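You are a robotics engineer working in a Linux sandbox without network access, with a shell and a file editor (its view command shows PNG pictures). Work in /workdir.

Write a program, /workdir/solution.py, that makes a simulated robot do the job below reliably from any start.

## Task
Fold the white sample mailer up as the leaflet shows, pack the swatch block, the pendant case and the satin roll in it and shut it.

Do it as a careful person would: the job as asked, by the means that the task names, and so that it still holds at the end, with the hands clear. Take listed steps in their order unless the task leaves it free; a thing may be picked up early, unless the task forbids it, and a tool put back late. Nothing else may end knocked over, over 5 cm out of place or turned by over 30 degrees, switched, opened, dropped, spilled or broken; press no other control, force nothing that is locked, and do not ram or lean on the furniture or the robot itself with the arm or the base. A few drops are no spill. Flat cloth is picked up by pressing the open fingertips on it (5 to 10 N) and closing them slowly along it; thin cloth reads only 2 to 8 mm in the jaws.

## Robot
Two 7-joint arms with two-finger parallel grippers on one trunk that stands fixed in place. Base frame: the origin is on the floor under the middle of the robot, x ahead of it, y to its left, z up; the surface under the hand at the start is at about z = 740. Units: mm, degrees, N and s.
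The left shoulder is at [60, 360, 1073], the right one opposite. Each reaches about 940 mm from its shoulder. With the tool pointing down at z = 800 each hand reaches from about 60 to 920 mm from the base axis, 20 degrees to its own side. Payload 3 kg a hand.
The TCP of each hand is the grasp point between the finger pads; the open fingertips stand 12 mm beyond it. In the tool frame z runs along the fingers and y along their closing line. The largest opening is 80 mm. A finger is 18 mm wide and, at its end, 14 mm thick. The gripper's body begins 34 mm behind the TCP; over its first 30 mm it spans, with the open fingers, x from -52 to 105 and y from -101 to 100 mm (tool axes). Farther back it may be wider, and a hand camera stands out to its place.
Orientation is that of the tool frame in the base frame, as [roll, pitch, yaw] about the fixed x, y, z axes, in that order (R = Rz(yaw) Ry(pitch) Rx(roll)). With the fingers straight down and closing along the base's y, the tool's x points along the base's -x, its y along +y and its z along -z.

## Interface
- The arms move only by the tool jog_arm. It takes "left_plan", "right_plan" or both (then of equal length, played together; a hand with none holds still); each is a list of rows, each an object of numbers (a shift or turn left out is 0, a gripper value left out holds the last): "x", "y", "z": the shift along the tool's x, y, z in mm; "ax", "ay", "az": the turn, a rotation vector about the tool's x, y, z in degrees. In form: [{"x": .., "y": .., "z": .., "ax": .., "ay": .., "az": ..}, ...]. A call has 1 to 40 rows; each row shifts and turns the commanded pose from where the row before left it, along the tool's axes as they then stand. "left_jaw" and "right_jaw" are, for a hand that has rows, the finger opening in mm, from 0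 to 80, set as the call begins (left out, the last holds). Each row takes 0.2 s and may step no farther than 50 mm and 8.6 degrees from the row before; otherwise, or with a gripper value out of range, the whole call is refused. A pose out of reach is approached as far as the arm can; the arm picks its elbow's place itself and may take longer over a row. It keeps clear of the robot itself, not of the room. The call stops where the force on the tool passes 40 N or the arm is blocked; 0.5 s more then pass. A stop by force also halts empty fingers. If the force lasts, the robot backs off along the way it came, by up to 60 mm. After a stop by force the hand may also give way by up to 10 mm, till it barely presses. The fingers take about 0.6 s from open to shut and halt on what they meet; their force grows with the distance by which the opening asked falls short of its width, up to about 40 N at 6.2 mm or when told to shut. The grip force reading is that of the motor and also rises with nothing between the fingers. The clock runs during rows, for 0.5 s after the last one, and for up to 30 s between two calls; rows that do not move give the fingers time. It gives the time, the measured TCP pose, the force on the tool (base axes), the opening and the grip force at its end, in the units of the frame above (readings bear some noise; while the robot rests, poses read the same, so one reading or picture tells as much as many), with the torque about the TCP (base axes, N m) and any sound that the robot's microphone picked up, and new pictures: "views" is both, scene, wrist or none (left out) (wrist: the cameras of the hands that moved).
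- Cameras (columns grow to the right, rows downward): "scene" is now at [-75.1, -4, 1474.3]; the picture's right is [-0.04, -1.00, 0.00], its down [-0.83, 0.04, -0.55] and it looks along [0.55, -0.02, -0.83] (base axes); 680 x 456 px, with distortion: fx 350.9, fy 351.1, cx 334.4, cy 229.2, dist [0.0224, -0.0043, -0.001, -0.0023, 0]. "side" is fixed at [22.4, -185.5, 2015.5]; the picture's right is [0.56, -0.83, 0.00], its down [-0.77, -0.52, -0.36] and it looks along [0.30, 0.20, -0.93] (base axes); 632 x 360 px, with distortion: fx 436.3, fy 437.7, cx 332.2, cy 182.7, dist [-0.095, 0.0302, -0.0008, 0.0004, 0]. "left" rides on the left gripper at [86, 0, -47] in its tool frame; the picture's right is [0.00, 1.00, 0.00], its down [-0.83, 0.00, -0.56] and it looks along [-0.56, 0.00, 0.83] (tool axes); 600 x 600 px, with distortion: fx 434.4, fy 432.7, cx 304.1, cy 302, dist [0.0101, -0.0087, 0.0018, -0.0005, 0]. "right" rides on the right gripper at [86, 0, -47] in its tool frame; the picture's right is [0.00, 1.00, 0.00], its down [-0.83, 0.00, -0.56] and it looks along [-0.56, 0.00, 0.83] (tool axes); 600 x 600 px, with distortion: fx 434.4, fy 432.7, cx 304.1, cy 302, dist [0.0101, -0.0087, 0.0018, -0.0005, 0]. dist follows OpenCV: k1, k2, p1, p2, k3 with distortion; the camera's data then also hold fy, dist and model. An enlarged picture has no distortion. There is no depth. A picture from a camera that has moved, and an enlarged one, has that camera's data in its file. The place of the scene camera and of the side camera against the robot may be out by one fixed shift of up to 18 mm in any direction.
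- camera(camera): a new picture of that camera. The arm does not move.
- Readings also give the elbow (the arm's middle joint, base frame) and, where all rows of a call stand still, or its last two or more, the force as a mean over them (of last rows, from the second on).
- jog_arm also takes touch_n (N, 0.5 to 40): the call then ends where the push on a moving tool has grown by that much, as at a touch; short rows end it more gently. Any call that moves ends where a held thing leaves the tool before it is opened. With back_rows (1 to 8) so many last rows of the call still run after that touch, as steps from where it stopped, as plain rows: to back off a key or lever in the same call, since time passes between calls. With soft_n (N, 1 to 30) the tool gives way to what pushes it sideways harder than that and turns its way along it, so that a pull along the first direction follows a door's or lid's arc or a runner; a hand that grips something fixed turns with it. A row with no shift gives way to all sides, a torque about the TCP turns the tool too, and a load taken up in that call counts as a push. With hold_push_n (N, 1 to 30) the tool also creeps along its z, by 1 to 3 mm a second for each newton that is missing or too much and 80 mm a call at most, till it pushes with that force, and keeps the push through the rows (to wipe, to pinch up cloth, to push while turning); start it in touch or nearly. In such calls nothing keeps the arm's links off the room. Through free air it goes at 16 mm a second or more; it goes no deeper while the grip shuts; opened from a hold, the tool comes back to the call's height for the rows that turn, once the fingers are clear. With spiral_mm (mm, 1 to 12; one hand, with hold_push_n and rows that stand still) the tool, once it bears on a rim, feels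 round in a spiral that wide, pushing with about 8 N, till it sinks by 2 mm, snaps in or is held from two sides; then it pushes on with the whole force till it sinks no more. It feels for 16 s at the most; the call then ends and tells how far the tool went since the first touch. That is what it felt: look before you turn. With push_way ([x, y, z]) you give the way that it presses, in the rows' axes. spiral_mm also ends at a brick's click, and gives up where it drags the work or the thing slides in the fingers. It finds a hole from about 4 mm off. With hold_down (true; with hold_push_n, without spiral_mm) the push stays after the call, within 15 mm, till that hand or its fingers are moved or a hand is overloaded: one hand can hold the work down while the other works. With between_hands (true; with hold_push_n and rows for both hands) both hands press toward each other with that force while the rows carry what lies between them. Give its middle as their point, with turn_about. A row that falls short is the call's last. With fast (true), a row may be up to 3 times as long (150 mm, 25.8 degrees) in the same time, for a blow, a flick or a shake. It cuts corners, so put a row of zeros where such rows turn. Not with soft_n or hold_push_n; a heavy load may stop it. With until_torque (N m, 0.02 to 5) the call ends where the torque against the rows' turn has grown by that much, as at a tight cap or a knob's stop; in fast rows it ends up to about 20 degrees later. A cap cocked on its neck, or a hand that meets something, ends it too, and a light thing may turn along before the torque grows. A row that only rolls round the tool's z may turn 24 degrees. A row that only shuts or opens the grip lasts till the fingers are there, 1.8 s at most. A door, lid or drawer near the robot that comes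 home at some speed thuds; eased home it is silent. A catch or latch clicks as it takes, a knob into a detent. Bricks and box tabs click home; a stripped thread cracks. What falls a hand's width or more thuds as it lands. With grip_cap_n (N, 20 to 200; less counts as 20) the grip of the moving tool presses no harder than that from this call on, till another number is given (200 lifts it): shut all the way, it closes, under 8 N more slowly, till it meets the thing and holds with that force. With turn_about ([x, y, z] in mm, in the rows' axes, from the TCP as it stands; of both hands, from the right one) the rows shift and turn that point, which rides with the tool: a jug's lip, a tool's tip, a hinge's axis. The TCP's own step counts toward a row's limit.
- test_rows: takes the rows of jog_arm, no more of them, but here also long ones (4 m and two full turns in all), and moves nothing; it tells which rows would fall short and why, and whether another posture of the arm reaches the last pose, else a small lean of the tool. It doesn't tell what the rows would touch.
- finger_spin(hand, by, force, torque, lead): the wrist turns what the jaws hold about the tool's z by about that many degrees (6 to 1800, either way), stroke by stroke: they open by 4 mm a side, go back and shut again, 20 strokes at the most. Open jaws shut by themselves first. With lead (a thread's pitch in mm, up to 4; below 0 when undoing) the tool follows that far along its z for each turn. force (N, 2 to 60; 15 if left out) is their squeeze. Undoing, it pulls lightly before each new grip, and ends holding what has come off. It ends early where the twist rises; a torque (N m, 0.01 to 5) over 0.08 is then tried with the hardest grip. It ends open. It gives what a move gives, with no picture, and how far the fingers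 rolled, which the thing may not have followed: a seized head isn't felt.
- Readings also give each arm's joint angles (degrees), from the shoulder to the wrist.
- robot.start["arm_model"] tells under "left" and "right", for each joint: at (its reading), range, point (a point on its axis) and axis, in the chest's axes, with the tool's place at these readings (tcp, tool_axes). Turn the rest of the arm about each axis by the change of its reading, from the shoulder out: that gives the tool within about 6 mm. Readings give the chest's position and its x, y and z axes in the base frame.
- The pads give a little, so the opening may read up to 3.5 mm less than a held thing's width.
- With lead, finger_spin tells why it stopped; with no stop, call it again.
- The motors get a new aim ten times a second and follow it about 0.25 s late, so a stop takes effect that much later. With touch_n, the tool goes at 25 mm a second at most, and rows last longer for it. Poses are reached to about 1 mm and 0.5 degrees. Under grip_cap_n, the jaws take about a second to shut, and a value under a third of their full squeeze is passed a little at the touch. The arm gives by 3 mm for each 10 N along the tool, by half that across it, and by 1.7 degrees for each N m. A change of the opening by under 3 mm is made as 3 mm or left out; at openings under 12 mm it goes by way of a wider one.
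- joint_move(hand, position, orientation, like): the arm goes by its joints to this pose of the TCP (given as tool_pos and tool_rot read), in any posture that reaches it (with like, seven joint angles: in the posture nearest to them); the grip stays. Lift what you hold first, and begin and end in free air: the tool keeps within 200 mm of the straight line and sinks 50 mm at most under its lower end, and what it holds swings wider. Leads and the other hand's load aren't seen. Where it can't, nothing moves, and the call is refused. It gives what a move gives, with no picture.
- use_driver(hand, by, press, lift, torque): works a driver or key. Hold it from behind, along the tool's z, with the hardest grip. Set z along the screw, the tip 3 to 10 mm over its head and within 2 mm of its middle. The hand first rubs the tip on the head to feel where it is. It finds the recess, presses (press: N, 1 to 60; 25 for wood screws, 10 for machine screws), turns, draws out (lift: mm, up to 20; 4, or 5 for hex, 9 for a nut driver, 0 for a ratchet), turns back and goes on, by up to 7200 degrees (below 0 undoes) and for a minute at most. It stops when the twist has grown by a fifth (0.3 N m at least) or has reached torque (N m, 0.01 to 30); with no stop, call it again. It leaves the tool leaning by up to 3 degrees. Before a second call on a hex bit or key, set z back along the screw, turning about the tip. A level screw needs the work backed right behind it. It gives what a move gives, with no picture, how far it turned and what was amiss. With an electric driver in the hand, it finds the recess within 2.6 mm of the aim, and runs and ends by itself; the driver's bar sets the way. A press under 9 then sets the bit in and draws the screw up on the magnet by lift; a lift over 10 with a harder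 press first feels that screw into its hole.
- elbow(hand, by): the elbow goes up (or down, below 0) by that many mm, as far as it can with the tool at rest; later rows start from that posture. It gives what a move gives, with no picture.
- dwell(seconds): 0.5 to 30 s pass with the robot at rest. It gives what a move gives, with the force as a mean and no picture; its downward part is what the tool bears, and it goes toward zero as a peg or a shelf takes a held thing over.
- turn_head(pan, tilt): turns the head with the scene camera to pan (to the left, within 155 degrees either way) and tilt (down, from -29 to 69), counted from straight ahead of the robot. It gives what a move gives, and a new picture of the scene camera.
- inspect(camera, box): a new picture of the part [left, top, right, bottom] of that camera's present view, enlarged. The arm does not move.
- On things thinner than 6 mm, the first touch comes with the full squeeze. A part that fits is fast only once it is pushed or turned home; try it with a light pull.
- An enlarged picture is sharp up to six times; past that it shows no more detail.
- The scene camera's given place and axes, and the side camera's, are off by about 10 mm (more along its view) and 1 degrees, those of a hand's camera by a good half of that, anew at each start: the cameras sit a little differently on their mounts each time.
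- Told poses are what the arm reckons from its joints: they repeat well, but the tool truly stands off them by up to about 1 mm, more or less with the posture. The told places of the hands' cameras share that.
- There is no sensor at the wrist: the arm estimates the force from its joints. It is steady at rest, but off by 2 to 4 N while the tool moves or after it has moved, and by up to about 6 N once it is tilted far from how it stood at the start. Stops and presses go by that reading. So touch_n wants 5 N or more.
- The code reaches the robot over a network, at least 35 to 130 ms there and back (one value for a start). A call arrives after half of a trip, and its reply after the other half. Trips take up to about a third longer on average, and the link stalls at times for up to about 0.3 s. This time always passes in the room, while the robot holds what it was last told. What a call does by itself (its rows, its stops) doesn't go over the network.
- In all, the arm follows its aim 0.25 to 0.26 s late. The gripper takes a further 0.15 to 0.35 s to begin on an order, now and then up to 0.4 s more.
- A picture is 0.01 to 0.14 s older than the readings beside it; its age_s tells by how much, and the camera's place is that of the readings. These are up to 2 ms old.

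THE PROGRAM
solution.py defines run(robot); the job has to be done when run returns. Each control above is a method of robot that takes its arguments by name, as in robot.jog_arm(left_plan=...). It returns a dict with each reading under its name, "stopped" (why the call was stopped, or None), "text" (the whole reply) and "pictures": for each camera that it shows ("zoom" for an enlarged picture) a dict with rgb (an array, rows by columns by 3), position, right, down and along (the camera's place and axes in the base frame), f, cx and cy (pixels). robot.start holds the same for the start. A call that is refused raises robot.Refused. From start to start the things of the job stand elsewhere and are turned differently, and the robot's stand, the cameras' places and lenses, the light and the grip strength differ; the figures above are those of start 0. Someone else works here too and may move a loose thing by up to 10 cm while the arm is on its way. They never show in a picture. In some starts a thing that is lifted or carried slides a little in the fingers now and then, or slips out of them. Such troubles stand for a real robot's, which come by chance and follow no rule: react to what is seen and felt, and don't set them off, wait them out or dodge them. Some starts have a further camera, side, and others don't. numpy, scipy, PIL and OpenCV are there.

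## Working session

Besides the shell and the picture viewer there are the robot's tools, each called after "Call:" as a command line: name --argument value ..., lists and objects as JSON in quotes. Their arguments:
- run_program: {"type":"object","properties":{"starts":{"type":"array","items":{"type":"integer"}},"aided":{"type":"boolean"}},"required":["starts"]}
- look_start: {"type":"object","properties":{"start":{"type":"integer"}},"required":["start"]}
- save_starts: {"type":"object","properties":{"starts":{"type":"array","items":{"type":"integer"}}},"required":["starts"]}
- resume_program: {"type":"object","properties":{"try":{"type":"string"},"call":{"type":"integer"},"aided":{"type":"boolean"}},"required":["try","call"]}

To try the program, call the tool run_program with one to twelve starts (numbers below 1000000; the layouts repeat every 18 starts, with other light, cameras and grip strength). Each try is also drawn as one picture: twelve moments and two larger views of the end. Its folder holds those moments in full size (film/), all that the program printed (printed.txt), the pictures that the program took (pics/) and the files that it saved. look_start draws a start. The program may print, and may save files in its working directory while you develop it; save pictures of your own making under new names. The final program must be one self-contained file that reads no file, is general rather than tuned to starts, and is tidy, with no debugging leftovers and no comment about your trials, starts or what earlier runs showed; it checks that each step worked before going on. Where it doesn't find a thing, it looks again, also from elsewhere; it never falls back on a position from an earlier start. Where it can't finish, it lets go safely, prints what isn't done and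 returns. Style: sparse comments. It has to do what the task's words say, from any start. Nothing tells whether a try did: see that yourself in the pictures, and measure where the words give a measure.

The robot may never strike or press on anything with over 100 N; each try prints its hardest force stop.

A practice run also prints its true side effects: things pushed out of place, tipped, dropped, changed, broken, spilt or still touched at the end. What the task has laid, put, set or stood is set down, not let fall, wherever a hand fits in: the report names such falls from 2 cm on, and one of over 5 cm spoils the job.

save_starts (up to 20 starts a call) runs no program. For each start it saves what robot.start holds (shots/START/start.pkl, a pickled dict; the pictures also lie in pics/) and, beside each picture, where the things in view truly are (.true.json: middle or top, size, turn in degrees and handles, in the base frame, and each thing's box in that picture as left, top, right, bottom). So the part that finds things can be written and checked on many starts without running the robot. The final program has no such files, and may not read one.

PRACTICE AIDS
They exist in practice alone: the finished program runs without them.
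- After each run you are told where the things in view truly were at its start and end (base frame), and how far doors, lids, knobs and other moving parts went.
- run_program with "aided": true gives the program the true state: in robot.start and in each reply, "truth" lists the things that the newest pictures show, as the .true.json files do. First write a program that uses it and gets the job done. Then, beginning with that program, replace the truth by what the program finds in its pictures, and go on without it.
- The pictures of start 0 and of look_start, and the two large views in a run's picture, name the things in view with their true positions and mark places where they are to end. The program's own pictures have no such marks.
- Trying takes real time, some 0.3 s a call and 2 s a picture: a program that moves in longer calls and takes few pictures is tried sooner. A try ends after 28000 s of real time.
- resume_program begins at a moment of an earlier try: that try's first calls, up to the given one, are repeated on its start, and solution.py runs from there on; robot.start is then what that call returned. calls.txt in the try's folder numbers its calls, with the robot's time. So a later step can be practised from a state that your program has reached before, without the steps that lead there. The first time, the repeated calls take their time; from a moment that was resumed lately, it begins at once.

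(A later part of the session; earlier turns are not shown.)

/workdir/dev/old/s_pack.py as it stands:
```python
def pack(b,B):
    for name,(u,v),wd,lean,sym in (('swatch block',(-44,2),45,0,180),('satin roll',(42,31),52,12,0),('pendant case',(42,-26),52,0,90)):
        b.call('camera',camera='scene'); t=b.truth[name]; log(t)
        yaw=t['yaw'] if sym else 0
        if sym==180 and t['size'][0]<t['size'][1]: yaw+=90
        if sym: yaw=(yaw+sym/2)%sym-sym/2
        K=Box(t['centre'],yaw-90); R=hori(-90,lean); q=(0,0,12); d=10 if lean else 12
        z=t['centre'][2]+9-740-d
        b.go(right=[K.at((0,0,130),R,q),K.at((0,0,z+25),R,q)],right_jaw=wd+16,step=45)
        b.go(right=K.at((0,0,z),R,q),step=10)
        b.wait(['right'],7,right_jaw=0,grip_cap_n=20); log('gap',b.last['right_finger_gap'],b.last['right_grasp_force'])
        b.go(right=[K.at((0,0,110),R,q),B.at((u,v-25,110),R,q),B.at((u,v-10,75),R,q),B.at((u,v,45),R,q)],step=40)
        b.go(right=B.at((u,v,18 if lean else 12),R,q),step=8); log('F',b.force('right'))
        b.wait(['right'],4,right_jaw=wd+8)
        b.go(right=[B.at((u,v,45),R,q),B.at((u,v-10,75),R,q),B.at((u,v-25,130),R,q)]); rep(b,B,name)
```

```bash
cd /workdir/dev; cat lib.py kin.py mv.py
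```

```text
import numpy as np, json, math, re
from scipy.spatial.transform import Rotation as Rot
np.set_printoptions(precision=1, suppress=True, linewidth=200)
A=lambda *a: np.array(a,float)
def unit(v):
    v=np.asarray(v,float); return v/np.linalg.norm(v)
def rotv(axis,deg): return Rot.from_rotvec(unit(axis)*np.radians(deg)).as_matrix()
def frame(z,x=None,y=None):
    z=unit(z)
    if x is not None:
        x=np.asarray(x,float); x=unit(x-z*(x@z)); y=np.cross(z,x)
    else:
        y=np.asarray(y,float); y=unit(y-z*(y@z)); x=np.cross(y,z)
    return np.column_stack([x,y,z])
SH={'back wall':'B','front wall':'F','lid':'lid','tuck flap':'tuck'}
for a,c in (('left','L'),('right','R')):
    SH.update({a+' back ear':c+'be',a+' front ear':c+'fe',a+' outer wall':c+'o',a+' wall top':c+'t',a+' inner wall':c+'i',a+' lid wing':c+'w'})
class Halt(Exception): pass
class Bot:
    def __init__(s,robot):
        s.r=robot; s.pressing=set(); s.last=robot.start; s.truth={}; s.n=0; s.note(robot.start); s.cmd={h:s.pose(h) for h in ('left','right')}
    def halt(s):
        s.call('camera',camera='scene'); log('HALT',s.angles(),s.truth['m']['centre'],s.truth['m']['yaw']); raise Halt()
    def note(s,r):
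        if 'left_tool_pos' in r: s.last=r
        for t in r.get('truth') or []: s.truth[t['name'].replace('white sample mailer','m').strip()]=dict(t,time=s.last['time'])
        return r
    def call(s,name,**k):
        s.n+=1
        return s.note(getattr(s.r,name)(**k))
    def pose(s,h):
        return np.array(s.last[h+'_tool_pos'],float),Rot.from_euler('xyz',s.last[h+'_tool_rot'],degrees=True).as_matrix()
    def force(s,h): return np.array(s.last[h+'_force'])
    def go(s,left=None,right=None,step=30,turn=7,**k):
        W={h:w for h,w in (('left',left),('right',right)) if w is not None}
        W={h:([w] if isinstance(w,tuple) else list(w)) for h,w in W.items()}
        m=max(len(w) for w in W.values())
        for h in W: W[h]=[s.cmd[h]]+W[h]+[W[h][-1]]*(m-len(W[h]))
        poses={h:[] for h in W}
        for i in range(m):
            n=1
            for h,w in W.items():
                n=max(n,math.ceil(np.linalg.norm(w[i+1][0]-w[i][0])/step-1e-6),math.ceil(np.degrees(Rot.from_matrix(w[i][1].T@w[i+1][1]).magnitude())/turn-1e-6))
            for h,w in W.items():
                (p0,R0),(p1,R1)=w[i],w[i+1]
                rv=Rot.from_matrix(R0.T@R1).as_rotvec()
                poses[h]+=[(p0+(p1-p0)*j/n,R0@Rot.from_rotvec(rv*j/n).as_matrix()) for j in range(1,n+1)]
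        N=len(next(iter(poses.values()))); i=0; cur=dict(s.cmd)
        def rows(P):
            return [dict(zip(('x','y','z','ax','ay','az'),map(float,np.r_[R0.T@(p1-p0),Rot.from_matrix(R0.T@R1).as_rotvec(degrees=True)]))) for (p0,R0),(p1,R1) in zip(P,P[1:])]
        while i<N:
            r=s.call('jog_arm',**{h+'_plan':rows([cur[h]]+poses[h][i:i+40]) for h in W},**{h+'_plan':[dict(x=0)]*min(40,N-i) for h in s.pressing if h not in W},**k)
            if r['stopped'] and 'held thing left' in r['stopped']:
                log('  left tool',s.n,r['stopped'][:40]); i+=int(re.search(r'row (\d+)',r['stopped'])[1])-1; cur={h:s.pose(h) for h in W}
                r=dict(r,stopped=None); continue
            if r['stopped']:
                if 'as much as was asked' not in r['stopped']: log('  stopped:',s.n,r['stopped'][:100]); s.halt()
                break
            i=min(N,i+40); cur={h:poses[h][i-1] for h in W}
        for h,w in W.items():
            e=np.linalg.norm(s.pose(h)[0]-w[-1][0])
            s.cmd[h]=s.pose(h) if (r['stopped'] or e>8 or 'hold_push_n' in k) else w[-1]
            if e>15 and 'hold_push_n' not in k and not r['stopped']:
                log('  SHORT',h,round(e,1),[l for l in r['text'].split('\n') if ': [' not in l and '_' not in l.split(':')[0]])
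                if e>25: s.halt()
        if 'sound' in r['text'] or 'heard' in r['text']: log('  SOUND',s.n,[l for l in r['text'].split('\n') if 'sound' in l or 'heard' in l])
        return r
    def wait(s,hands,n=3,**k):
        r=s.call('jog_arm',**{h+'_plan':[dict(x=0)]*n for h in hands},**k)
        if 'hold_push_n' in k:
            for h in hands: s.cmd[h]=s.pose(h)
        return r
    def angles(s,fresh=True):
        return ' '.join(f"{SH[n[2:]]}={t['now']:.0f}" for n,t in sorted(s.truth.items()) if 'now' in t and n.startswith('m ') and abs(t['now'])>1.5 and (not fresh or t['time']>=s.last['time']-.5))
class Box:
    def __init__(s,c,yaw,z=740.):
        a=np.radians(yaw); s.yaw=yaw; s.c=A(c[0],c[1],z); s.M=np.array([[np.cos(a),-np.sin(a),0],[np.sin(a),np.cos(a),0],[0,0,1]])
    def P(s,*p): return s.c+s.M@np.array(p if len(p)==3 else p[0],float)
    def inv(s,p): return s.M.T@(np.asarray(p,float)-s.c)
    def at(s,p,R,pt=(0,0,0)):
        R=s.M@R
        return (s.P(p)-R@np.array(pt,float),R)
def tbox(b):
    m=b.truth['m']; return Box(m['centre'],m['yaw'])
U,V,W=np.eye(3)
LOG=open('log.txt','w')
def log(*a): print(*a,file=LOG,flush=True)
def report(b,tag,views='scene'):
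    if views: b.call('camera',camera=views)
    m=b.truth['m']
    log(b.n,tag,'|',b.angles(),'| m',m['centre'],m['yaw'],m['tilt'],'F',b.force('left'),b.force('right'))
def zoom(b,P,hw=60,camera='scene'):
    p=b.cam; X=np.asarray(P,float)-p['position']; z=X@p['along']
    q=A(p['f']*(X@p['right'])/z+p['cx'],p['f']*(X@p['down'])/z+p['cy'])
    return b.call('inspect',camera=camera,box=[int(max(0,q[0]-hw*1.5)),int(max(0,q[1]-hw)),int(min(679,q[0]+hw*1.5)),int(min(455,q[1]+hw))])

def tip(b,B,h,pt):
    p,R=b.pose(h); return B.inv(p+R@A(*pt))
def st(b,B,h,pt,tag):
    p,R=b.cmd[h]
    log(b.n,tag,'tip',tip(b,B,h,pt),'cmd',B.inv(p+R@A(*pt)),'F',B.M.T@b.force(h),'gap',b.last[h+'_finger_gap'])
def ori(xdir,lu=0,lv=0):
    a=np.radians(xdir); R=frame(z=-W,x=A(np.cos(a),np.sin(a),0)); l=math.hypot(lu,lv)
    return rotv(A(-lv,lu,0),l)@R if l>1e-6 else R
def hori(xdir,lean):
    a=np.radians(xdir); return ori(xdir,lean*np.cos(a),lean*np.sin(a))
class Arm:
    def __init__(s,m,chest=(0,0,1073.)):
        s.q0=np.radians(m['at']); s.lim=np.radians(m['range']); s.pt=np.array(m['point'])+chest; s.ax=np.array([unit(a) for a in m['axis']])
        s.p0=np.array(m['tcp'])+chest; u,_,vt=np.linalg.svd(np.array(m['tool_axes']).T); s.R0=u@vt
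    def fk(s,q):
        R=np.eye(3); t=np.zeros(3); P=[];X=[]
        for i in range(7):
            P.append(R@s.pt[i]+t); X.append(R@s.ax[i])
            a=s.ax[i]; K=np.array([[0,-a[2],a[1]],[a[2],0,-a[0]],[-a[1],a[0],0]]); d=q[i]-s.q0[i]
            Ri=np.eye(3)+math.sin(d)*K+(1-math.cos(d))*K@K
            t=R@(s.pt[i]-Ri@s.pt[i])+t; R=R@Ri
        return R@s.p0+t,R@s.R0,np.array(P),np.array(X)
def ik(a,p,R,q,it=60,pull=.15):
    q=q.copy()
    for k in range(it):
        pp,RR,P,X=a.fk(q)
        e=np.r_[(p-pp)/300,Rot.from_matrix(R@RR.T).as_rotvec()]
        J=np.vstack([np.cross(X,pp-P).T/300,X.T]); Ji=J.T@np.linalg.inv(J@J.T+1e-4*np.eye(6))
        d=Ji@e
        if k<it-6:
            mid=a.lim.mean(1); half=(a.lim[:,1]-a.lim[:,0])/2
            g=-((q-mid)/half)**7*2; g[2]-=q[2]*.5
            d+=(np.eye(7)-Ji@J)@g*pull
        n=np.abs(d).max()
        q=np.clip(q+d*min(1,.35/max(n,1e-9)),a.lim[:,0],a.lim[:,1])
        if n<1e-4: break
    pp,RR,_,_=a.fk(q)
    return q,np.linalg.norm(p-pp)+5*np.degrees(Rot.from_matrix(R@RR.T).magnitude())
def posture(a,poses):
    best=None
    for j7 in (-170,-45,80):
        q=np.radians([20,10,0,125,0,50,j7]); Q=[]; m=1e9
        for p,R in poses:
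            q,e=ik(a,p,R,q); Q.append(q); m=min(m,np.degrees(min((q-a.lim[:,0]).min(),(a.lim[:,1]-q).min()))-e)
        if best is None or m>best[0]: best=(m,Q[0])
    return best
def jmove(b,h,pose,then=()):
    m,q=posture(b.arm[h],[pose]+list(then))
    r=b.call('joint_move',hand=h,position=[float(x) for x in pose[0]],orientation=[float(x) for x in Rot.from_matrix(pose[1]).as_euler('xyz',degrees=True)],like=[float(x) for x in np.degrees(q)])
    b.cmd[h]=pose if np.linalg.norm(b.pose(h)[0]-pose[0])<4 else b.pose(h)
    if m<5 or r['stopped']: log('  jmove',h,'margin',round(m),r['stopped'],r[h+'_joint angles'])
def up(pose,d): return (pose[0]+A(0,0,d),pose[1])
def setup(robot):
    b=Bot(robot); b.arm={h:Arm(MODEL[h]) for h in MODEL}; return b
def park(b,h):
    p,R=b.cmd[h]; s=1 if h=='left' else -1
    b.go(**{h:(A(p[0],p[1],max(p[2],1000)),R)},step=45)
    jmove(b,h,(A(380,520 if s>0 else -330,1080),frame(z=-W,x=A(-1,0,0))))
def box(b):
    b.call('camera',camera='scene'); return tbox(b)
def feel(b,B,h,p,R,pt,d=-W,most=4):
    for k in range(1,most+1):
        goal=A(*p)+d*3*k; b.go(**{h:B.at(goal,R,pt)},step=3); t=tip(b,B,h,pt)
        if (goal-t)@d>1.6: break
    log('  feel',h,k,t-A(*p),B.M.T@b.force(h))
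    return t
def touch(b,B,h,p,R,pt,above=7,n=6):
    b.go(**{h:B.at(A(*p)+A(0,0,above),R,pt)})
    return feel(b,B,h,p,R,pt)[2]
def way(b,h,d): return [float(x) for x in b.cmd[h][1].T@unit(d)]
def hold(b,B,h,p,R,pt=(0,0,12),n=24,drag=(0,0,0)):
    d=A(*drag)-W-.33*B.M.T@unit((B.P(p)-A(60,360 if h=='left' else -360,0))*A(1,1,0))
    b.go(**{h:B.at(A(*p)+A(0,0,10),R,pt)}); f0=b.force(h)
    b.go(**{h:B.at(A(*p)+A(0,0,2),R,pt)},step=4)
    b.wait([h],7,hold_push_n=n,hold_down=True,push_way=way(b,h,B.M@d)); b.bias=f0
    log('hold',B.M.T@(b.force(h)-f0))
def sync(b,h): b.cmd[h]=b.pose(h)
def lift(b,h,d):
    b.go(**{h:up(b.cmd[h],d)},step=45); sync(b,h)
def ang(b,n): return b.truth['m '+n]['now']

def unhold(b,h,d=30):
    sync(b,h); b.go(**{h:up(b.cmd[h],d)},step=15); sync(b,h)
def rep(b,B,t,h=None,q=None):
    b.call('camera',camera='scene'); b.call('camera',camera='side'); m=b.truth['m']
    log(b.n,t,'|',b.angles(),'| m',B.inv(m['centre'])[:2],round(m['yaw']-B.yaw),m['tilt'],'L',B.M.T@b.force('left'),'R',B.M.T@b.force('right'),tip(b,B,h,q) if h else '')
```

```bash
cd /workdir/dev; cat s_trv.py s_front.py s_back.py s_all.py
```

```text
def travel(b,h,pose,then=(),safe=300):
    p,R=b.cmd[h]; z=740+safe
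    if p[2]<z-5: b.go(**{h:(A(p[0],p[1],z),R)},step=45)
    high=up(pose,max(0,z-pose[0][2]))
    _jmove(b,h,high,[pose]+list(then))
    if high[0][2]>pose[0][2]+1: b.go(**{h:pose},step=45)
_jmove=jmove
jmove=travel
def park(b,h):
    s=1 if h=='left' else -1
    travel(b,h,(A(380,560 if s>0 else -380,1100),frame(z=-W,x=A(-1,0,0))))
CAM=A(86,0,-47)
def eye(B,target,az,obl,dist):
    R=hori(az,obl-27); c,n=cs(obl); e=A(*target)+dist*A(n*cs(az)[0],n*cs(az)[1],c)
    return B.at(e,R,CAM)
def own(B,h):
    d=B.inv(A(60,360 if h=='left' else -360,0)); return np.degrees(np.arctan2(d[1],d[0]))
SEEN=open('seen.jsonl','w')
def see(b,B,h,tag,target=(0,0,0),az=None,obl=15,dist=430):
    az=own(B,h) if az is None else az
    for t,o,d in ((0,0,1),(0,10,1),(.3,10,.95),(.5,15,.9),(1,20,.85)):
        e=eye(B,target,az+t*((own(B,h)-az+180)%360-180),obl+o,dist*d)
        if posture(b.arm[h],[e,up(e,max(0,1040-e[0][2]))])[0]>4: break
        log('  eye unreachable',t,o,d)
    travel(b,h,e)
    return snap(b,B,h,tag)
def snap(b,B,h,tag):
    r=b.call('camera',camera=h); p=r['pictures'][h]
    import pickle
    pickle.dump(dict(pic=p,tag=tag,hand=h,truth=b.truth,last={k:v for k,v in b.last.items() if k not in('pictures','truth')}),open(f'{b.n:03d}_{tag}.pkl','wb'))
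    m=b.truth['m']; log(b.n,'SEE',tag,'|',b.angles(),'| m',B.inv(m['centre'])[:2],round(m['yaw']-B.yaw),m['tilt'])
    return tbox(b)
def rep(b,B,t,h=None,q=None):
    log(b.n,t,'L',B.M.T@b.force('left'),'R',B.M.T@b.force('right'),tip(b,B,h,q) if h else '')
def cs(a): return np.cos(np.radians(a)),np.sin(np.radians(a))
def front(b,B):
    RL=hori(-90,-35); pt=(-6,0,12); u=40; q=(0,-14,12)
    hp=(-25,15,3)
    jmove(b,'left',B.at(A(*hp)+A(0,0,200),RL,pt),[B.at(hp,RL,pt)])
    hold(b,B,'left',hp,RL,pt,n=25,drag=(0,-.3,0))
    R=ori(0,0,1)
    jmove(b,'right',B.at((u+60,-150,150),R,q),[B.at((u,-130,0),R,q),B.at((u,-30,10),R,q)])
    b.go(right=B.at((u,-130,30),R,q),right_jaw=0)
    h=touch(b,B,'right',(u,-117,3),R,q)-3
    b.go(right=[B.at((u,-117,h+7),R,q),B.at((u,-129,h+7),R,q),B.at((u,-129,h+.4),R,q)]); f0=b.force('right')
    h+=.4
    b.go(right=B.at((u,-120,h),R,q),step=3)
    e=tip(b,B,'right',q)[1]; log('edge',e); r0=-71.5-e-4
    b.go(right=B.at((u,-71.5-r0,h),R,q),step=3)
    def arc(a,r,lv=0): return B.at((u,-71.5-r*cs(a)[0],h+r*cs(a)[1]),ori(0,min(12,max(0,a-45)*.3),lv),q)
    b.go(right=[arc(a,r0,1) for a in np.arange(4,46,4)]); rep(b,B,45,'right',q)
    b.go(right=[arc(a,47-(a-50)*.1,-(a-45)*.25) for a in np.arange(50,91,8)]+[arc(a,43.5,-12) for a in np.arange(98,131,8)])
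    unhold(b,'left'); b.go(left=B.at((-100,150,200),RL,pt),step=45)
    b.go(right=B.at((u,-39,10),ori(0,12,-8),q),touch_n=14,step=2); rep(b,B,'end','right',q)
    p=tip(b,B,'right',q); a0=np.degrees(np.arctan2(p[2]-h,-71.5-p[1]))
    b.go(right=[arc(a,43.5,-10) for a in np.arange(a0-4,66,-6)]+[arc(66,80,-10)]); rep(b,B,'rel')
def carry(b,B,T,u=30,wide=False):
    R=ori(0,0,-6)
    jmove(b,'right',B.at((u,-80,110),R),[T.at((u,-80,45),R)])
    b.go(right=B.at((u,-80,90),R),right_jaw=50)
    b.go(right=B.at((u,-77,44),R))
    b.wait(['right'],1,right_jaw=0,grip_cap_n=20); b.wait(['right'],4); rep(b,B,'grip'); log('gap',b.last['right_finger_gap'],b.last['right_grasp_force'])
    c=B.P(u,-77,0); d=T.P(u,-77,0); path=[]; c1=A(c[0]+10,max(c[1]+70,d[1]+60),c[2]) if wide else c; K=Box((0,0),B.yaw); K.c=c1; path=[K.at((0,0,45.5),R)]; c=c1
    for t in np.linspace(0,1,13):
        K=Box((0,0),B.yaw+(T.yaw-B.yaw)*t); K.c=c+(d-c)*t
        path.append(K.at((0,0,45.5),R))
    b.go(right=path+[T.at((u,-77,44),R)],turn=3,step=15)
    b.wait(['right'],4,right_jaw=30); b.go(right=T.at((u,-80,100),R)); rep(b,T,'moved')
def back(b,B):
    RH=hori(-90,25); hp=(-20,-44,3); k=(6,0,12)
    jmove(b,'right',B.at(A(*hp)+A(0,0,120),RH,(0,0,12)),[B.at(hp,RH,(0,0,12))])
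    b.go(right=[B.at((-20,-25,80),RH,k),B.at((-20,-32,20),RH,k)],right_jaw=0)
    hold(b,B,'right',hp,RH,(6,0,12),n=22,drag=(0,.2,0))
    q=(0,-14,12); R=ori(180,0,-1); u=0; h=0
    def pol(th,r,lean,off=0): return B.at((u,71.5+r*cs(th)[0]-off*cs(lean)[1],h+r*cs(th)[1]-off*cs(lean)[0]),hori(90,lean),(-9,0,12))
    jmove(b,'left',B.at((u,318,150),R,q),[B.at((u,318,0),R,q),pol(70,120,50),pol(88,43,42),pol(138,43,10)])
    b.go(left=B.at((u,300,30),R,q),left_jaw=0)
    h=touch(b,B,'left',(u,300,3),R,q)-3; log('table',h)
    b.go(left=[B.at((u,300,h+7),R,q),B.at((u,316,h+7),R,q),B.at((u,316,h+.4),R,q)]); h+=.4
    b.go(left=B.at((u,307.5,h),R,q),step=3); rep(b,B,'edge','left',q)
    b.go(left=[B.at((u,71.5+(236-a*.16)*cs(a)[0],h+(236-a*.16)*cs(a)[1]),R,q) for a in np.arange(2,31,2)])
    b.go(left=[B.at((u,71.5+(239-a*.26)*cs(a)[0],h+(239-a*.26)*cs(a)[1]),R,q) for a in np.arange(28,9,-3)])
    b.go(left=B.at((u,314,h+40),R,q),step=3); rep(b,B,'off','left',q)
    q=(-9,0,12)
    b.go(left=[B.at((u,330,45),R,(0,-14,12)),B.at((u,335,40),hori(90,18),q),B.at((u,325,8),hori(90,18),q)])
    b.go(left=pol(6,236,18,17),step=8)
    for a0,a1 in ((8,16),(18,30)):
        b.go(left=[pol(a,236-a*.12,min(58,18+(a-6)*2),17) for a in np.arange(a0,a1+1,2)])
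    def at(v,w,lean): return B.at((u,v,h+w),hori(90,lean),q)
    b.go(left=[pol(*x) for x in ((40,213,66),(50,211,70),(60,208,74),(71,205,76))],step=12); rep(b,B,71,'left',q)
    b.go(left=[pol(*x) for x in ((70,165,76),(69,120,64),(70,80,55))],step=10); rep(b,B,70,'left',q)
    b.go(left=[at(106,74,40),at(113,68,25),at(112,45,25)],step=10); rep(b,B,'hop','left',q)
    b.go(left=[at(108,31,25),at(95,35,34)]+[pol(*x) for x in ((68,42,37),(80,42,39),(95,42,36),(110,42,30),(118,41.5,25),(124,39.5,22))],step=8); rep(b,B,124,'left',q)
    b.go(left=[pol(a,40,22-(a-124)*.4) for a in np.arange(126,150,2)],touch_n=10); rep(b,B,'end','left',q)
    p=tip(b,B,'left',q); a0=np.degrees(np.arctan2(p[2]-h,p[1]-71.5))
    b.go(left=[pol(a,41,min(42,14+(140-a)*.6)) for a in np.arange(a0-4,68,-4)]+[B.at((u,150,50),hori(90,42),q),B.at((u,220,150),hori(90,20),q)]); rep(b,B,'rel')
    unhold(b,'right',14); b.go(right=[B.at((-20,-32,20),RH,k),B.at((-20,-25,80),RH,k),B.at((-20,-60,120),RH,k)]); rep(b,B,'free','left',q)
def run(robot):
    b=setup(robot); B=tbox(b); B0=B
    park(b,'left'); park(b,'right'); B=box(b)
    Y=max(b.truth[n]['centre'][1] for n in ('swatch block','satin roll','pendant case'))+75
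    x0=np.clip(460,B.c[0]+5,B.c[0]+105); y2=np.clip(Y+275,200,300)
    B=see(b,B,'right','cal',(0,80,0),obl=25); see(b,B,'right','cal',(0,80,0),az=own(B,'right')+70,obl=25); park(b,'right')
    for d in (-80,80,0): B=see(b,B,'left','cal',(0,80,0),az=own(B,'left')+d)
    front(b,B)
    park(b,'right'); B=see(b,B,'left','front',(0,80,0)); park(b,'left')
    T=Box((x0,np.clip(B0.c[1]+20,100,260)),-15); carry(b,B,T,wide=True); park(b,'right')
    B=see(b,T,'left','carried',(0,80,0)); park(b,'left')
    back(b,B); park(b,'right')
    B=see(b,B,'left','back'); park(b,'left')
    T=Box((x0,y2),-90); carry(b,B,T); park(b,'right')
    B=see(b,T,'left','carried'); park(b,'left')
    brace(b,B,1); B=see(b,B,'left','braced',(-60,0,0),az=180,obl=25,dist=380)
    ear(b,B,-1,back_ear(-1,58,172)); ear(b,B,-1,front_ear(-1,72,172,5,8),jm=False)
    B=see(b,B,'left','lears',(-60,0,0),az=180,obl=25,dist=380)
    double(b,B); away(b,B,1)
    B=see(b,B,'right','double',(60,0,0),az=0,obl=25,dist=380)
    ear(b,B,1,back_ear(1,90,172)); ear(b,B,1,front_ear(1,90,172,5,0),jm=False)
    B=see(b,B,'right','rears',(60,0,0),az=0,obl=25,dist=380)
    roll(b,B,1,True); clamp(b,B,1); undouble(b,B)
    B=see(b,B,'left','rside',(-60,0,0),az=180,obl=25,dist=380)
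    roll(b,B,-1,True); unclamp(b,B,-1); park(b,'left'); unclamp(b,B,1); park(b,'right')
    B=see(b,B,'left','sides'); park(b,'left')
    pack(b,B); park(b,'right')
    B=see(b,B,'left','packed'); park(b,'left')
    L=lid_frame(ang(b,'back wall'),ang(b,'lid')); wings(b,B,L); park(b,'right')
    B=see(b,B,'left','wings'); park(b,'left')
    shut(b,B,lid_frame(ang(b,'back wall'),0)[0]); park(b,'right')
    B=see(b,B,'left','shut'); park(b,'left')
```

```bash
cd /workdir/dev; cat s_side.py s_pack.py s_lid.py
```

```text
def sori(s,xd,lu=0,lv=0): return ori(xd if s>0 else 180-xd,s*lu,lv)
def hand(s): return 'right' if s>0 else 'left'
def ear_pt(s,k,wall,a,d,h,off=0):
    c,n=cs(a); cb,sb=cs(wall); t=d*n-off*c
    return (s*(104.7+d*c+off*n),k*(71.5+h*cb-t*sb),1.5+h*sb+t*cb)
def back_ear(s,wall,top):
    q=(0,s*54,12); e=(-9,s*54,12)
    p=A(*ear_pt(s,1,wall,0,56,30,16))
    P=[(p+A(s*55,0,40),sori(s,0,25),q),(p+A(s*55,0,0),sori(s,0,25),q),(p,sori(s,0,25),q)]
    for a in range(0,91,15):
        l=np.interp(a,(0,45,90),(25,18,12)); P.append((ear_pt(s,1,wall,a,56,30,2),sori(s,-a,l*cs(a)[0]+a/18,-l*cs(a)[1]),q))
    arc=lambda a: (ear_pt(s,1,wall,a,50,30,1.5),sori(s,-90,5,-np.interp(a,(90,150),(12,18))),e)
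    P+=[arc(a) for a in np.linspace(100,top,8)]
    return P,[arc(a) for a in np.linspace(top-8,80,12)]+[arc(62),(A(*arc(62)[0])+A(s*15,0,55),)+arc(62)[1:]]
def front_ear(s,wall,top,lu=0,lv=0):
    R=sori(s,-90,lu,lv); q=(0,s*47,12)
    def arc(a,x=0):
        c,n=cs(a); return (ear_pt(s,-1,wall,a,np.interp(a,(130,170),(50,46)),30,9*abs(c)+7*abs(n)+1.5+x),R,q)
    p=A(*arc(0,16)[0])
    P=[(p+A(s*20,0,60),R,q),(p+A(s*20,0,0),R,q),(p,R,q)]+[arc(a) for a in np.linspace(0,top,15)]
    return P,[arc(a) for a in np.linspace(top-8,80,12)]+[arc(66),(A(*arc(66)[0])+A(s*15,0,55),R,q)]
def brace(b,B,s,first=True):
    h=hand(s); R=sori(s,-90,8); p=(s*135,0,3); q=(0,0,12)
    if first: jmove(b,h,B.at((s*150,0,130),R,q),[B.at(p,R,q)])
    b.go(**{h:B.at((s*135,0,80),R,q),h+'_jaw':0})
    hold(b,B,h,p,R,q,n=20)
def away(b,B,s):
    h=hand(s); unhold(b,h,14); p,R=b.cmd[h]
    b.go(**{h:(B.P(s*190,0,110),R)})
def ear(b,B,s,paths,jm=True):
    h=hand(s); P,Q=[[B.at(*x) for x in X] for X in paths]
    if jm: jmove(b,h,up(P[0],60),P)
    b.go(**{h:P[:3],h+'_jaw':80})
    n=len(P); m=3+(n-3)//3
    for i,j in ((3,m),(m,m+(n-3)//3),(m+(n-3)//3,n)):
        b.go(**{h:P[i:j]},step=10); rep(b,B,'ear',h,(0,s*54,12))
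    b.go(**{h:Q},step=8); rep(b,B,'rel')
def erect(b,B,s,k,stay=False):
    h=hand(s); b.wait([h],1,**{h+'_jaw':0})
    R=sori(s,-90,14,-14 if k>0 else 0); q=(k*6,0,12)
    arc=lambda a,r: B.at((s*110,k*(71.5+r*cs(a)[0]),1.5+r*cs(a)[1]),R,q)
    b.go(**{h:[B.at((s*135,0,90),R,q),arc(100,88),arc(100,68)]})
    b.go(**{h:[arc(a,66) for a in range(104,137,4)]},touch_n=10); rep(b,B,'up',h,q)
    if stay:
        b.wait([h],5,hold_push_n=20,hold_down=True,push_way=way(b,h,B.M@(-W-.33*B.M.T@unit((b.cmd[h][0]-A(60,-s*360,0))*A(1,1,0))))); rep(b,B,'stay',h,q)
        return
    b.go(**{h:[arc(a,66+(136-a)*.1) for a in range(133,111,-3)]+[arc(112,90),B.at((s*160,0,100),R,q)]}); rep(b,B,'rel')
def roll(b,B,s,jm=False):
    h=hand(s); g=0; v=0 if s>0 else 8
    def out(u,w,l=-1): return B.at((s*u,v,w+z),sori(s,-90,l),(0,s*(g/2+14),12))
    def inn(u,w,l,g): return B.at((s*u,v,w+z),sori(s,-90,l),(0,s*g/2,12))
    def go(P,tag=None,**k):
        b.go(**{h:P},**k)
        if tag is not None: rep(b,B,tag,h,(0,s*(g/2+14),12))
    z=0
    if jm: jmove(b,h,out(200,120),[out(228,0),inn(99,13,0,10)])
    go([out(200,90),out(230,30)],**{h+'_jaw':g})
    z=touch(b,B,h,(s*228,v,0),sori(s,-90,-1),(0,s*(g/2+14),12)); log('table',z)
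    go([out(228,7),out(226,7),out(226,.4)]); go(out(217.5,.4),'pre',step=3)
    arc=lambda a,r,l=-1: out(108+r*cs(a)[0],.4+r*cs(a)[1],l)
    go([out(*x) for x in ((216.8,3),(215.5,8),(213,16),(208.5,27),(203,38))],'lift')
    go([out(*x) for x in ((206,33),(209,28),(212,23),(215,19),(218,16),(221,14),(226,13),(226,.6))],'low')
    go([out(217,.6)]+[arc(a,r) for a,r in ((3,107.5),(8,106),(15,104),(22,102.5),(30,101.5),(38,101))],38)
    go([arc(a,101) for a in range(44,77,8)],76)
    b.wait([h],5,**{h+'_jaw':56},grip_cap_n=200); g=56
    go([arc(a,101,(a-76)*.3) for a in (94,100)],100)
    top=lambda a,r,l: out(108+r*cs(a)[0],54.5+r*cs(a)[1],l)
    go([top(a,50,8) for a in range(118,151,8)],150)
    go([top(a,50,10) for a in range(158,183,8)],182)
    go([inn(74,43,10,g)],step=5)
    for g,u,w,l in ((44,75,34,7),(35,77,22,3),(28,83,16,1),(22,87.8,17,0),(18,91.8,18.5,0),(14,95.8,19.5,0)):
        go([inn(u,w,l,g)]*3,**{h+'_jaw':g})
    go([inn(100,19.5,0,9.5)]*4,'pinch',**{h+'_jaw':6}); log('gap',b.last[h+'_finger_gap'],b.last[h+'_grasp_force'])
    for i in range(3):
        for n,j in ((22,6),(25,10.5)):
            r=b.wait([h],8,hold_push_n=n,**{h+'_jaw':j}); rep(b,B,'press',h,(0,0,12)); log('SOUND',r.get('heard'),r['stopped'])
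        if tip(b,B,h,(0,0,12))[2]-z<10.4: break
def clamp(b,B,s):
    h=hand(s); R=sori(s,-90); q=(0,0,12); b.wait([h],2,**{h+'_jaw':26}); unhold(b,h,14)
    b.go(**{h:B.at((s*104.5,0,16),R,q)}); b.go(**{h:[B.at((s*104.5,-52,16),R,q),B.at((s*104.5,-52,11),R,q)]})
    b.wait([h],3,hold_push_n=8); b.wait([h],6,**{h+'_jaw':0},grip_cap_n=20); b.wait([h],5,hold_push_n=18,hold_down=True)
def unclamp(b,B,s):
    h=hand(s); sync(b,h); b.wait([h],4,**{h+'_jaw':30}); lift(b,h,90)
def undouble(b,B):
    R=ori(180); q=(0,0,12)
    unhold(b,'left',12); b.go(left=[B.at((-100,-5,70),R,q),B.at((-110,-30,90),R,q),B.at((-190,-30,120),R,q)]); rep(b,B,'undouble')
def double(b,B,u0=-106,u1=-94):
    h='left'; R=ori(180,0,3); q=(0,0,12)
    jmove(b,h,B.at((-170,0,130),R,q),[B.at((u1,0,48),R,q)])
    b.go(left=[B.at((u0,5,95),R,q),B.at((u0,12,70),R,q)],left_jaw=80); f0=b.force(h)
    b.go(left=B.at((u0,12,52),R,q),touch_n=5,step=2); rep(b,B,'touch',h,q)
    def rows(du,dv,n,**k):
        d=b.cmd[h][1].T@B.M@A(du,dv,0)/n
        b.call('jog_arm',left_plan=[dict(x=float(d[0]),y=float(d[1]))]*n,**k); sync(b,h)
    rows(0,-16,8,hold_push_n=12); rep(b,B,'drag',h,q)
    for g in (73,66,59,52,45,38):
        rows((u1-u0)/6,.5,5,hold_push_n=22,left_jaw=g); rep(b,B,g,h,q)
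    b.wait([h],5,hold_push_n=22,hold_down=True); rep(b,B,'hold',h,q)
def pack(b,B):
    for name,(u,v),wd,lean,sym in (('swatch block',(-44,2),45,0,180),('pendant case',(42,-26),52,0,90),('satin roll',(42,31),52,12,0)):
        t=b.truth[name]; see(b,Box(t['centre'],-90),'right','item',az=-90,obl=20,dist=300); t=b.truth[name]
        yaw=t['yaw'] if sym else 0
        if sym==180 and t['size'][0]<t['size'][1]: yaw+=90
        if sym: yaw=(yaw+sym/2)%sym-sym/2
        K=Box(t['centre'],yaw-90); R=hori(-90,lean); q=(0,0,12); d=10 if lean else 12
        z=t['centre'][2]+9-740-d
        travel(b,'right',K.at((0,0,130),R,q),[B.at((u,v,20),R,q)])
        b.go(right=K.at((0,0,z+25),R,q),right_jaw=wd+16,step=45)
        b.go(right=K.at((0,0,z),R,q),step=10)
        b.wait(['right'],7,right_jaw=0,grip_cap_n=20); log('gap',b.last['right_finger_gap'],b.last['right_grasp_force'])
        via=B.P(max(270,B.inv(K.c)[0]),-45,0)
        b.go(right=[K.at((0,0,85),R,q),Box(via,K.yaw).at((0,0,85),R,q),Box(via,B.yaw).at((0,0,85),R,q),B.at((u,min(v,-10)-10,85),R,q),B.at((u,v-5,70),R,q),B.at((u,v,45),R,q)],step=40)
        b.go(right=B.at((u,v,18 if lean else 12),R,q),step=8); log('F',b.force('right'))
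        b.wait(['right'],4,right_jaw=wd+8)
        b.go(right=[B.at((u,v,45),R,q),B.at((u,v-10,75),R,q),B.at((u,min(v,0)-25,130),R,q)]); rep(b,B,name); see(b,B,'right','put',az=-70,obl=25,dist=330)
def lid_frame(wall,lid):
    c,n=cs(wall+lid); return A(0,71.5+52.8*cs(wall)[0],1.5+52.8*cs(wall)[1]),A(0,c,n),A(0,-n,c)
def wing_pose(s,L,u,n,a,q,pitch=28,l=100):
    o,e,N=L; d=s*U*cs(a)[0]+N*cs(a)[1]
    return (o+s*U*u+N*n+e*l,frame(z=-d*cs(pitch)[0]-e*cs(pitch)[1],x=e),q)
def twist_path(s,L,a,d): return wing_pose(s,L,97.3+d*cs(a)[0],d*cs(a)[1],a,(0,0,12))
def push_path(s,L,u,n,g): return wing_pose(s,L,u,n-g/2,0,(9,0,12),l=106)
def wings(b,B,L):
    def go(f,X,tag=None,jaw=None,**k):
        if jaw is not None: k.update(left_jaw=jaw,right_jaw=jaw)
        b.go(**{hand(s):[B.at(*f(s,L,*x)) for x in X] for s in (1,-1)},**k)
        if tag is not None: rep(b,B,tag); log('gap',b.last['left_finger_gap'],b.last['right_finger_gap'])
    for s in (1,-1): jmove(b,hand(s),up(B.at(*twist_path(s,L,0,100)),40),[B.at(*twist_path(s,L,*x)) for x in ((0,22),(55,22))]+[B.at(*push_path(s,L,72,4,6))])
    go(twist_path,[(0,90),(0,22)],jaw=50)
    go(twist_path,[(0,22)]*7,'pinch',jaw=0,grip_cap_n=20)
    go(twist_path,[(a,22) for a in range(5,56,5)],'twist')
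    go(twist_path,[(a,22) for a in range(50,29,-5)]+[(30,22)]*2)
    go(twist_path,[(30,22)]*3,jaw=36)
    go(twist_path,[(30,62)],'rel')
    go(push_path,[(152,15,36),(137,15,36)],'edge')
    go(push_path,[(132,18,36),(127,24,36),(120,29.5,36),(110,33,36),(99,33.5,36),(90,32.5,36)],100,step=6)
    go(push_path,[(90,28,30)]*2+[(82,27.5,30)],120,jaw=30,step=4)
    go(push_path,[(82,20,22)]*2+[(70,19.5,22)],140,jaw=22,step=4)
    go(push_path,[(70,10,12)]*2+[(70,3,5)]*6,180,jaw=0,step=4)
    go(push_path,[(70,10,12)]*4,jaw=12)
    go(push_path,[(70,20,22)]*2+[(82,20,22)],jaw=22,step=4)
    go(push_path,[(82,28,30)]*2+[(90,28,30),(100,28,30),(112,28,30)],'rel',jaw=30,step=3)
    go(push_path,[(190,28,30)],'off')
LID,TUCK,UT=139.2,46.5,35
def lid_axes(lam): c,n=cs(lam); return A(0,-n,c),A(0,-c,-n)
def tuck_grip(o,lam,tau,d):
    t=lid_axes(lam+tau)[0]; return (o+UT*U+LID*lid_axes(lam)[0]+d*t,frame(z=-t,x=-U),(0,0,12))
def tuck_push(o,lam,tau,d,g=46,off=0):
    t,m=lid_axes(lam+tau); p=o+UT*U+LID*lid_axes(lam)[0]
    if d>=TUCK: return (p+TUCK*t-1.5*m*cs(tau)[1]+W*off,ori(180,0,15),(0,-g/2-7,12))
    psi=np.degrees(np.arcsin((d*cs(tau)[1]+1.5-1.5*cs(tau)[0])/g))
    return (p+d*t-1.5*m,ori(180,0,90-lam-psi),(0,-g/2,12))
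def lid_press(o,lam,psi,g=46,l=95,off=0):
    e,N=lid_axes(lam); return (o+UT*U+l*e-(1.5+off)*N,ori(180,0,90-lam-psi),(0,g/2,12))
PUSH=[(0,27,47),(2,38,47),(5,50,47),(8,61,47),(12,72,47),(17,82,38),(22,90,36),(28,94,33),(35,98,31),(42,101,28),(50,103,26),(57,105,24),(65,106,23),(71,106,22),(76,106,22)]
def shut(b,B,o):
    R=hori(0,42); p=(110.5,0,55)
    jmove(b,'right',B.at((170,0,150),R,(0,0,12)),[B.at(p,R,(0,0,12))]); b.wait(['right'],4,right_jaw=0)
    b.go(right=B.at((110.5,0,65),R,(0,0,12))); b.go(right=B.at((110.5,0,48),R,(0,0,12)),touch_n=6,step=2)
    b.wait(['right'],5,hold_push_n=20,hold_down=True,push_way=way(b,'right',B.M@A(-.05,0,-1))); rep(b,B,'hold','right',(0,0,12))
    def go(f,X,tag=None,jaw=None,**k):
        if jaw is not None: k.update(left_jaw=jaw)
        b.go(left=[B.at(*f(o,*x)) for x in X],**k)
        if tag is not None: rep(b,B,tag)
    jmove(b,'left',B.at(*tuck_grip(o,-4,0,110)),[B.at(*tuck_grip(o,-4,55,18))]+[B.at(*tuck_push(o,*x)) for x in PUSH[::4]])
    go(tuck_grip,[(-4,0,80),(-4,0,18)],jaw=46)
    go(tuck_grip,[(-4,0,18)]*7,jaw=0,grip_cap_n=20)
    go(tuck_grip,[(-4,a,18) for a in range(5,56,5)],'twist')
    go(tuck_grip,[(-4+(55-a)/7,a,18) for a in range(51,26,-4)]+[(0,27,18)]*2)
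    go(tuck_grip,[(0,27,18)]*3,jaw=46); go(tuck_grip,[(0,27,62)],'rel')
    go(tuck_push,[(0,27,47,46,20),(0,27,47,46,3)],'edge')
    for i in range(0,15,3): go(tuck_push,PUSH[i:i+3],PUSH[i+2],step=8)
    go(lid_press,[(77,20),(78,10),(80,2)],'roll',step=5)
    go(lid_press,[(86,2),(92,2)],'press',step=4)
    go(lid_press,[(90,2),(90,2,46,95,30),(90,2,46,95,100)],'off')
    unhold(b,'right',14); b.go(right=B.at((170,0,130),R,(0,0,12))); rep(b,B,'free')
```

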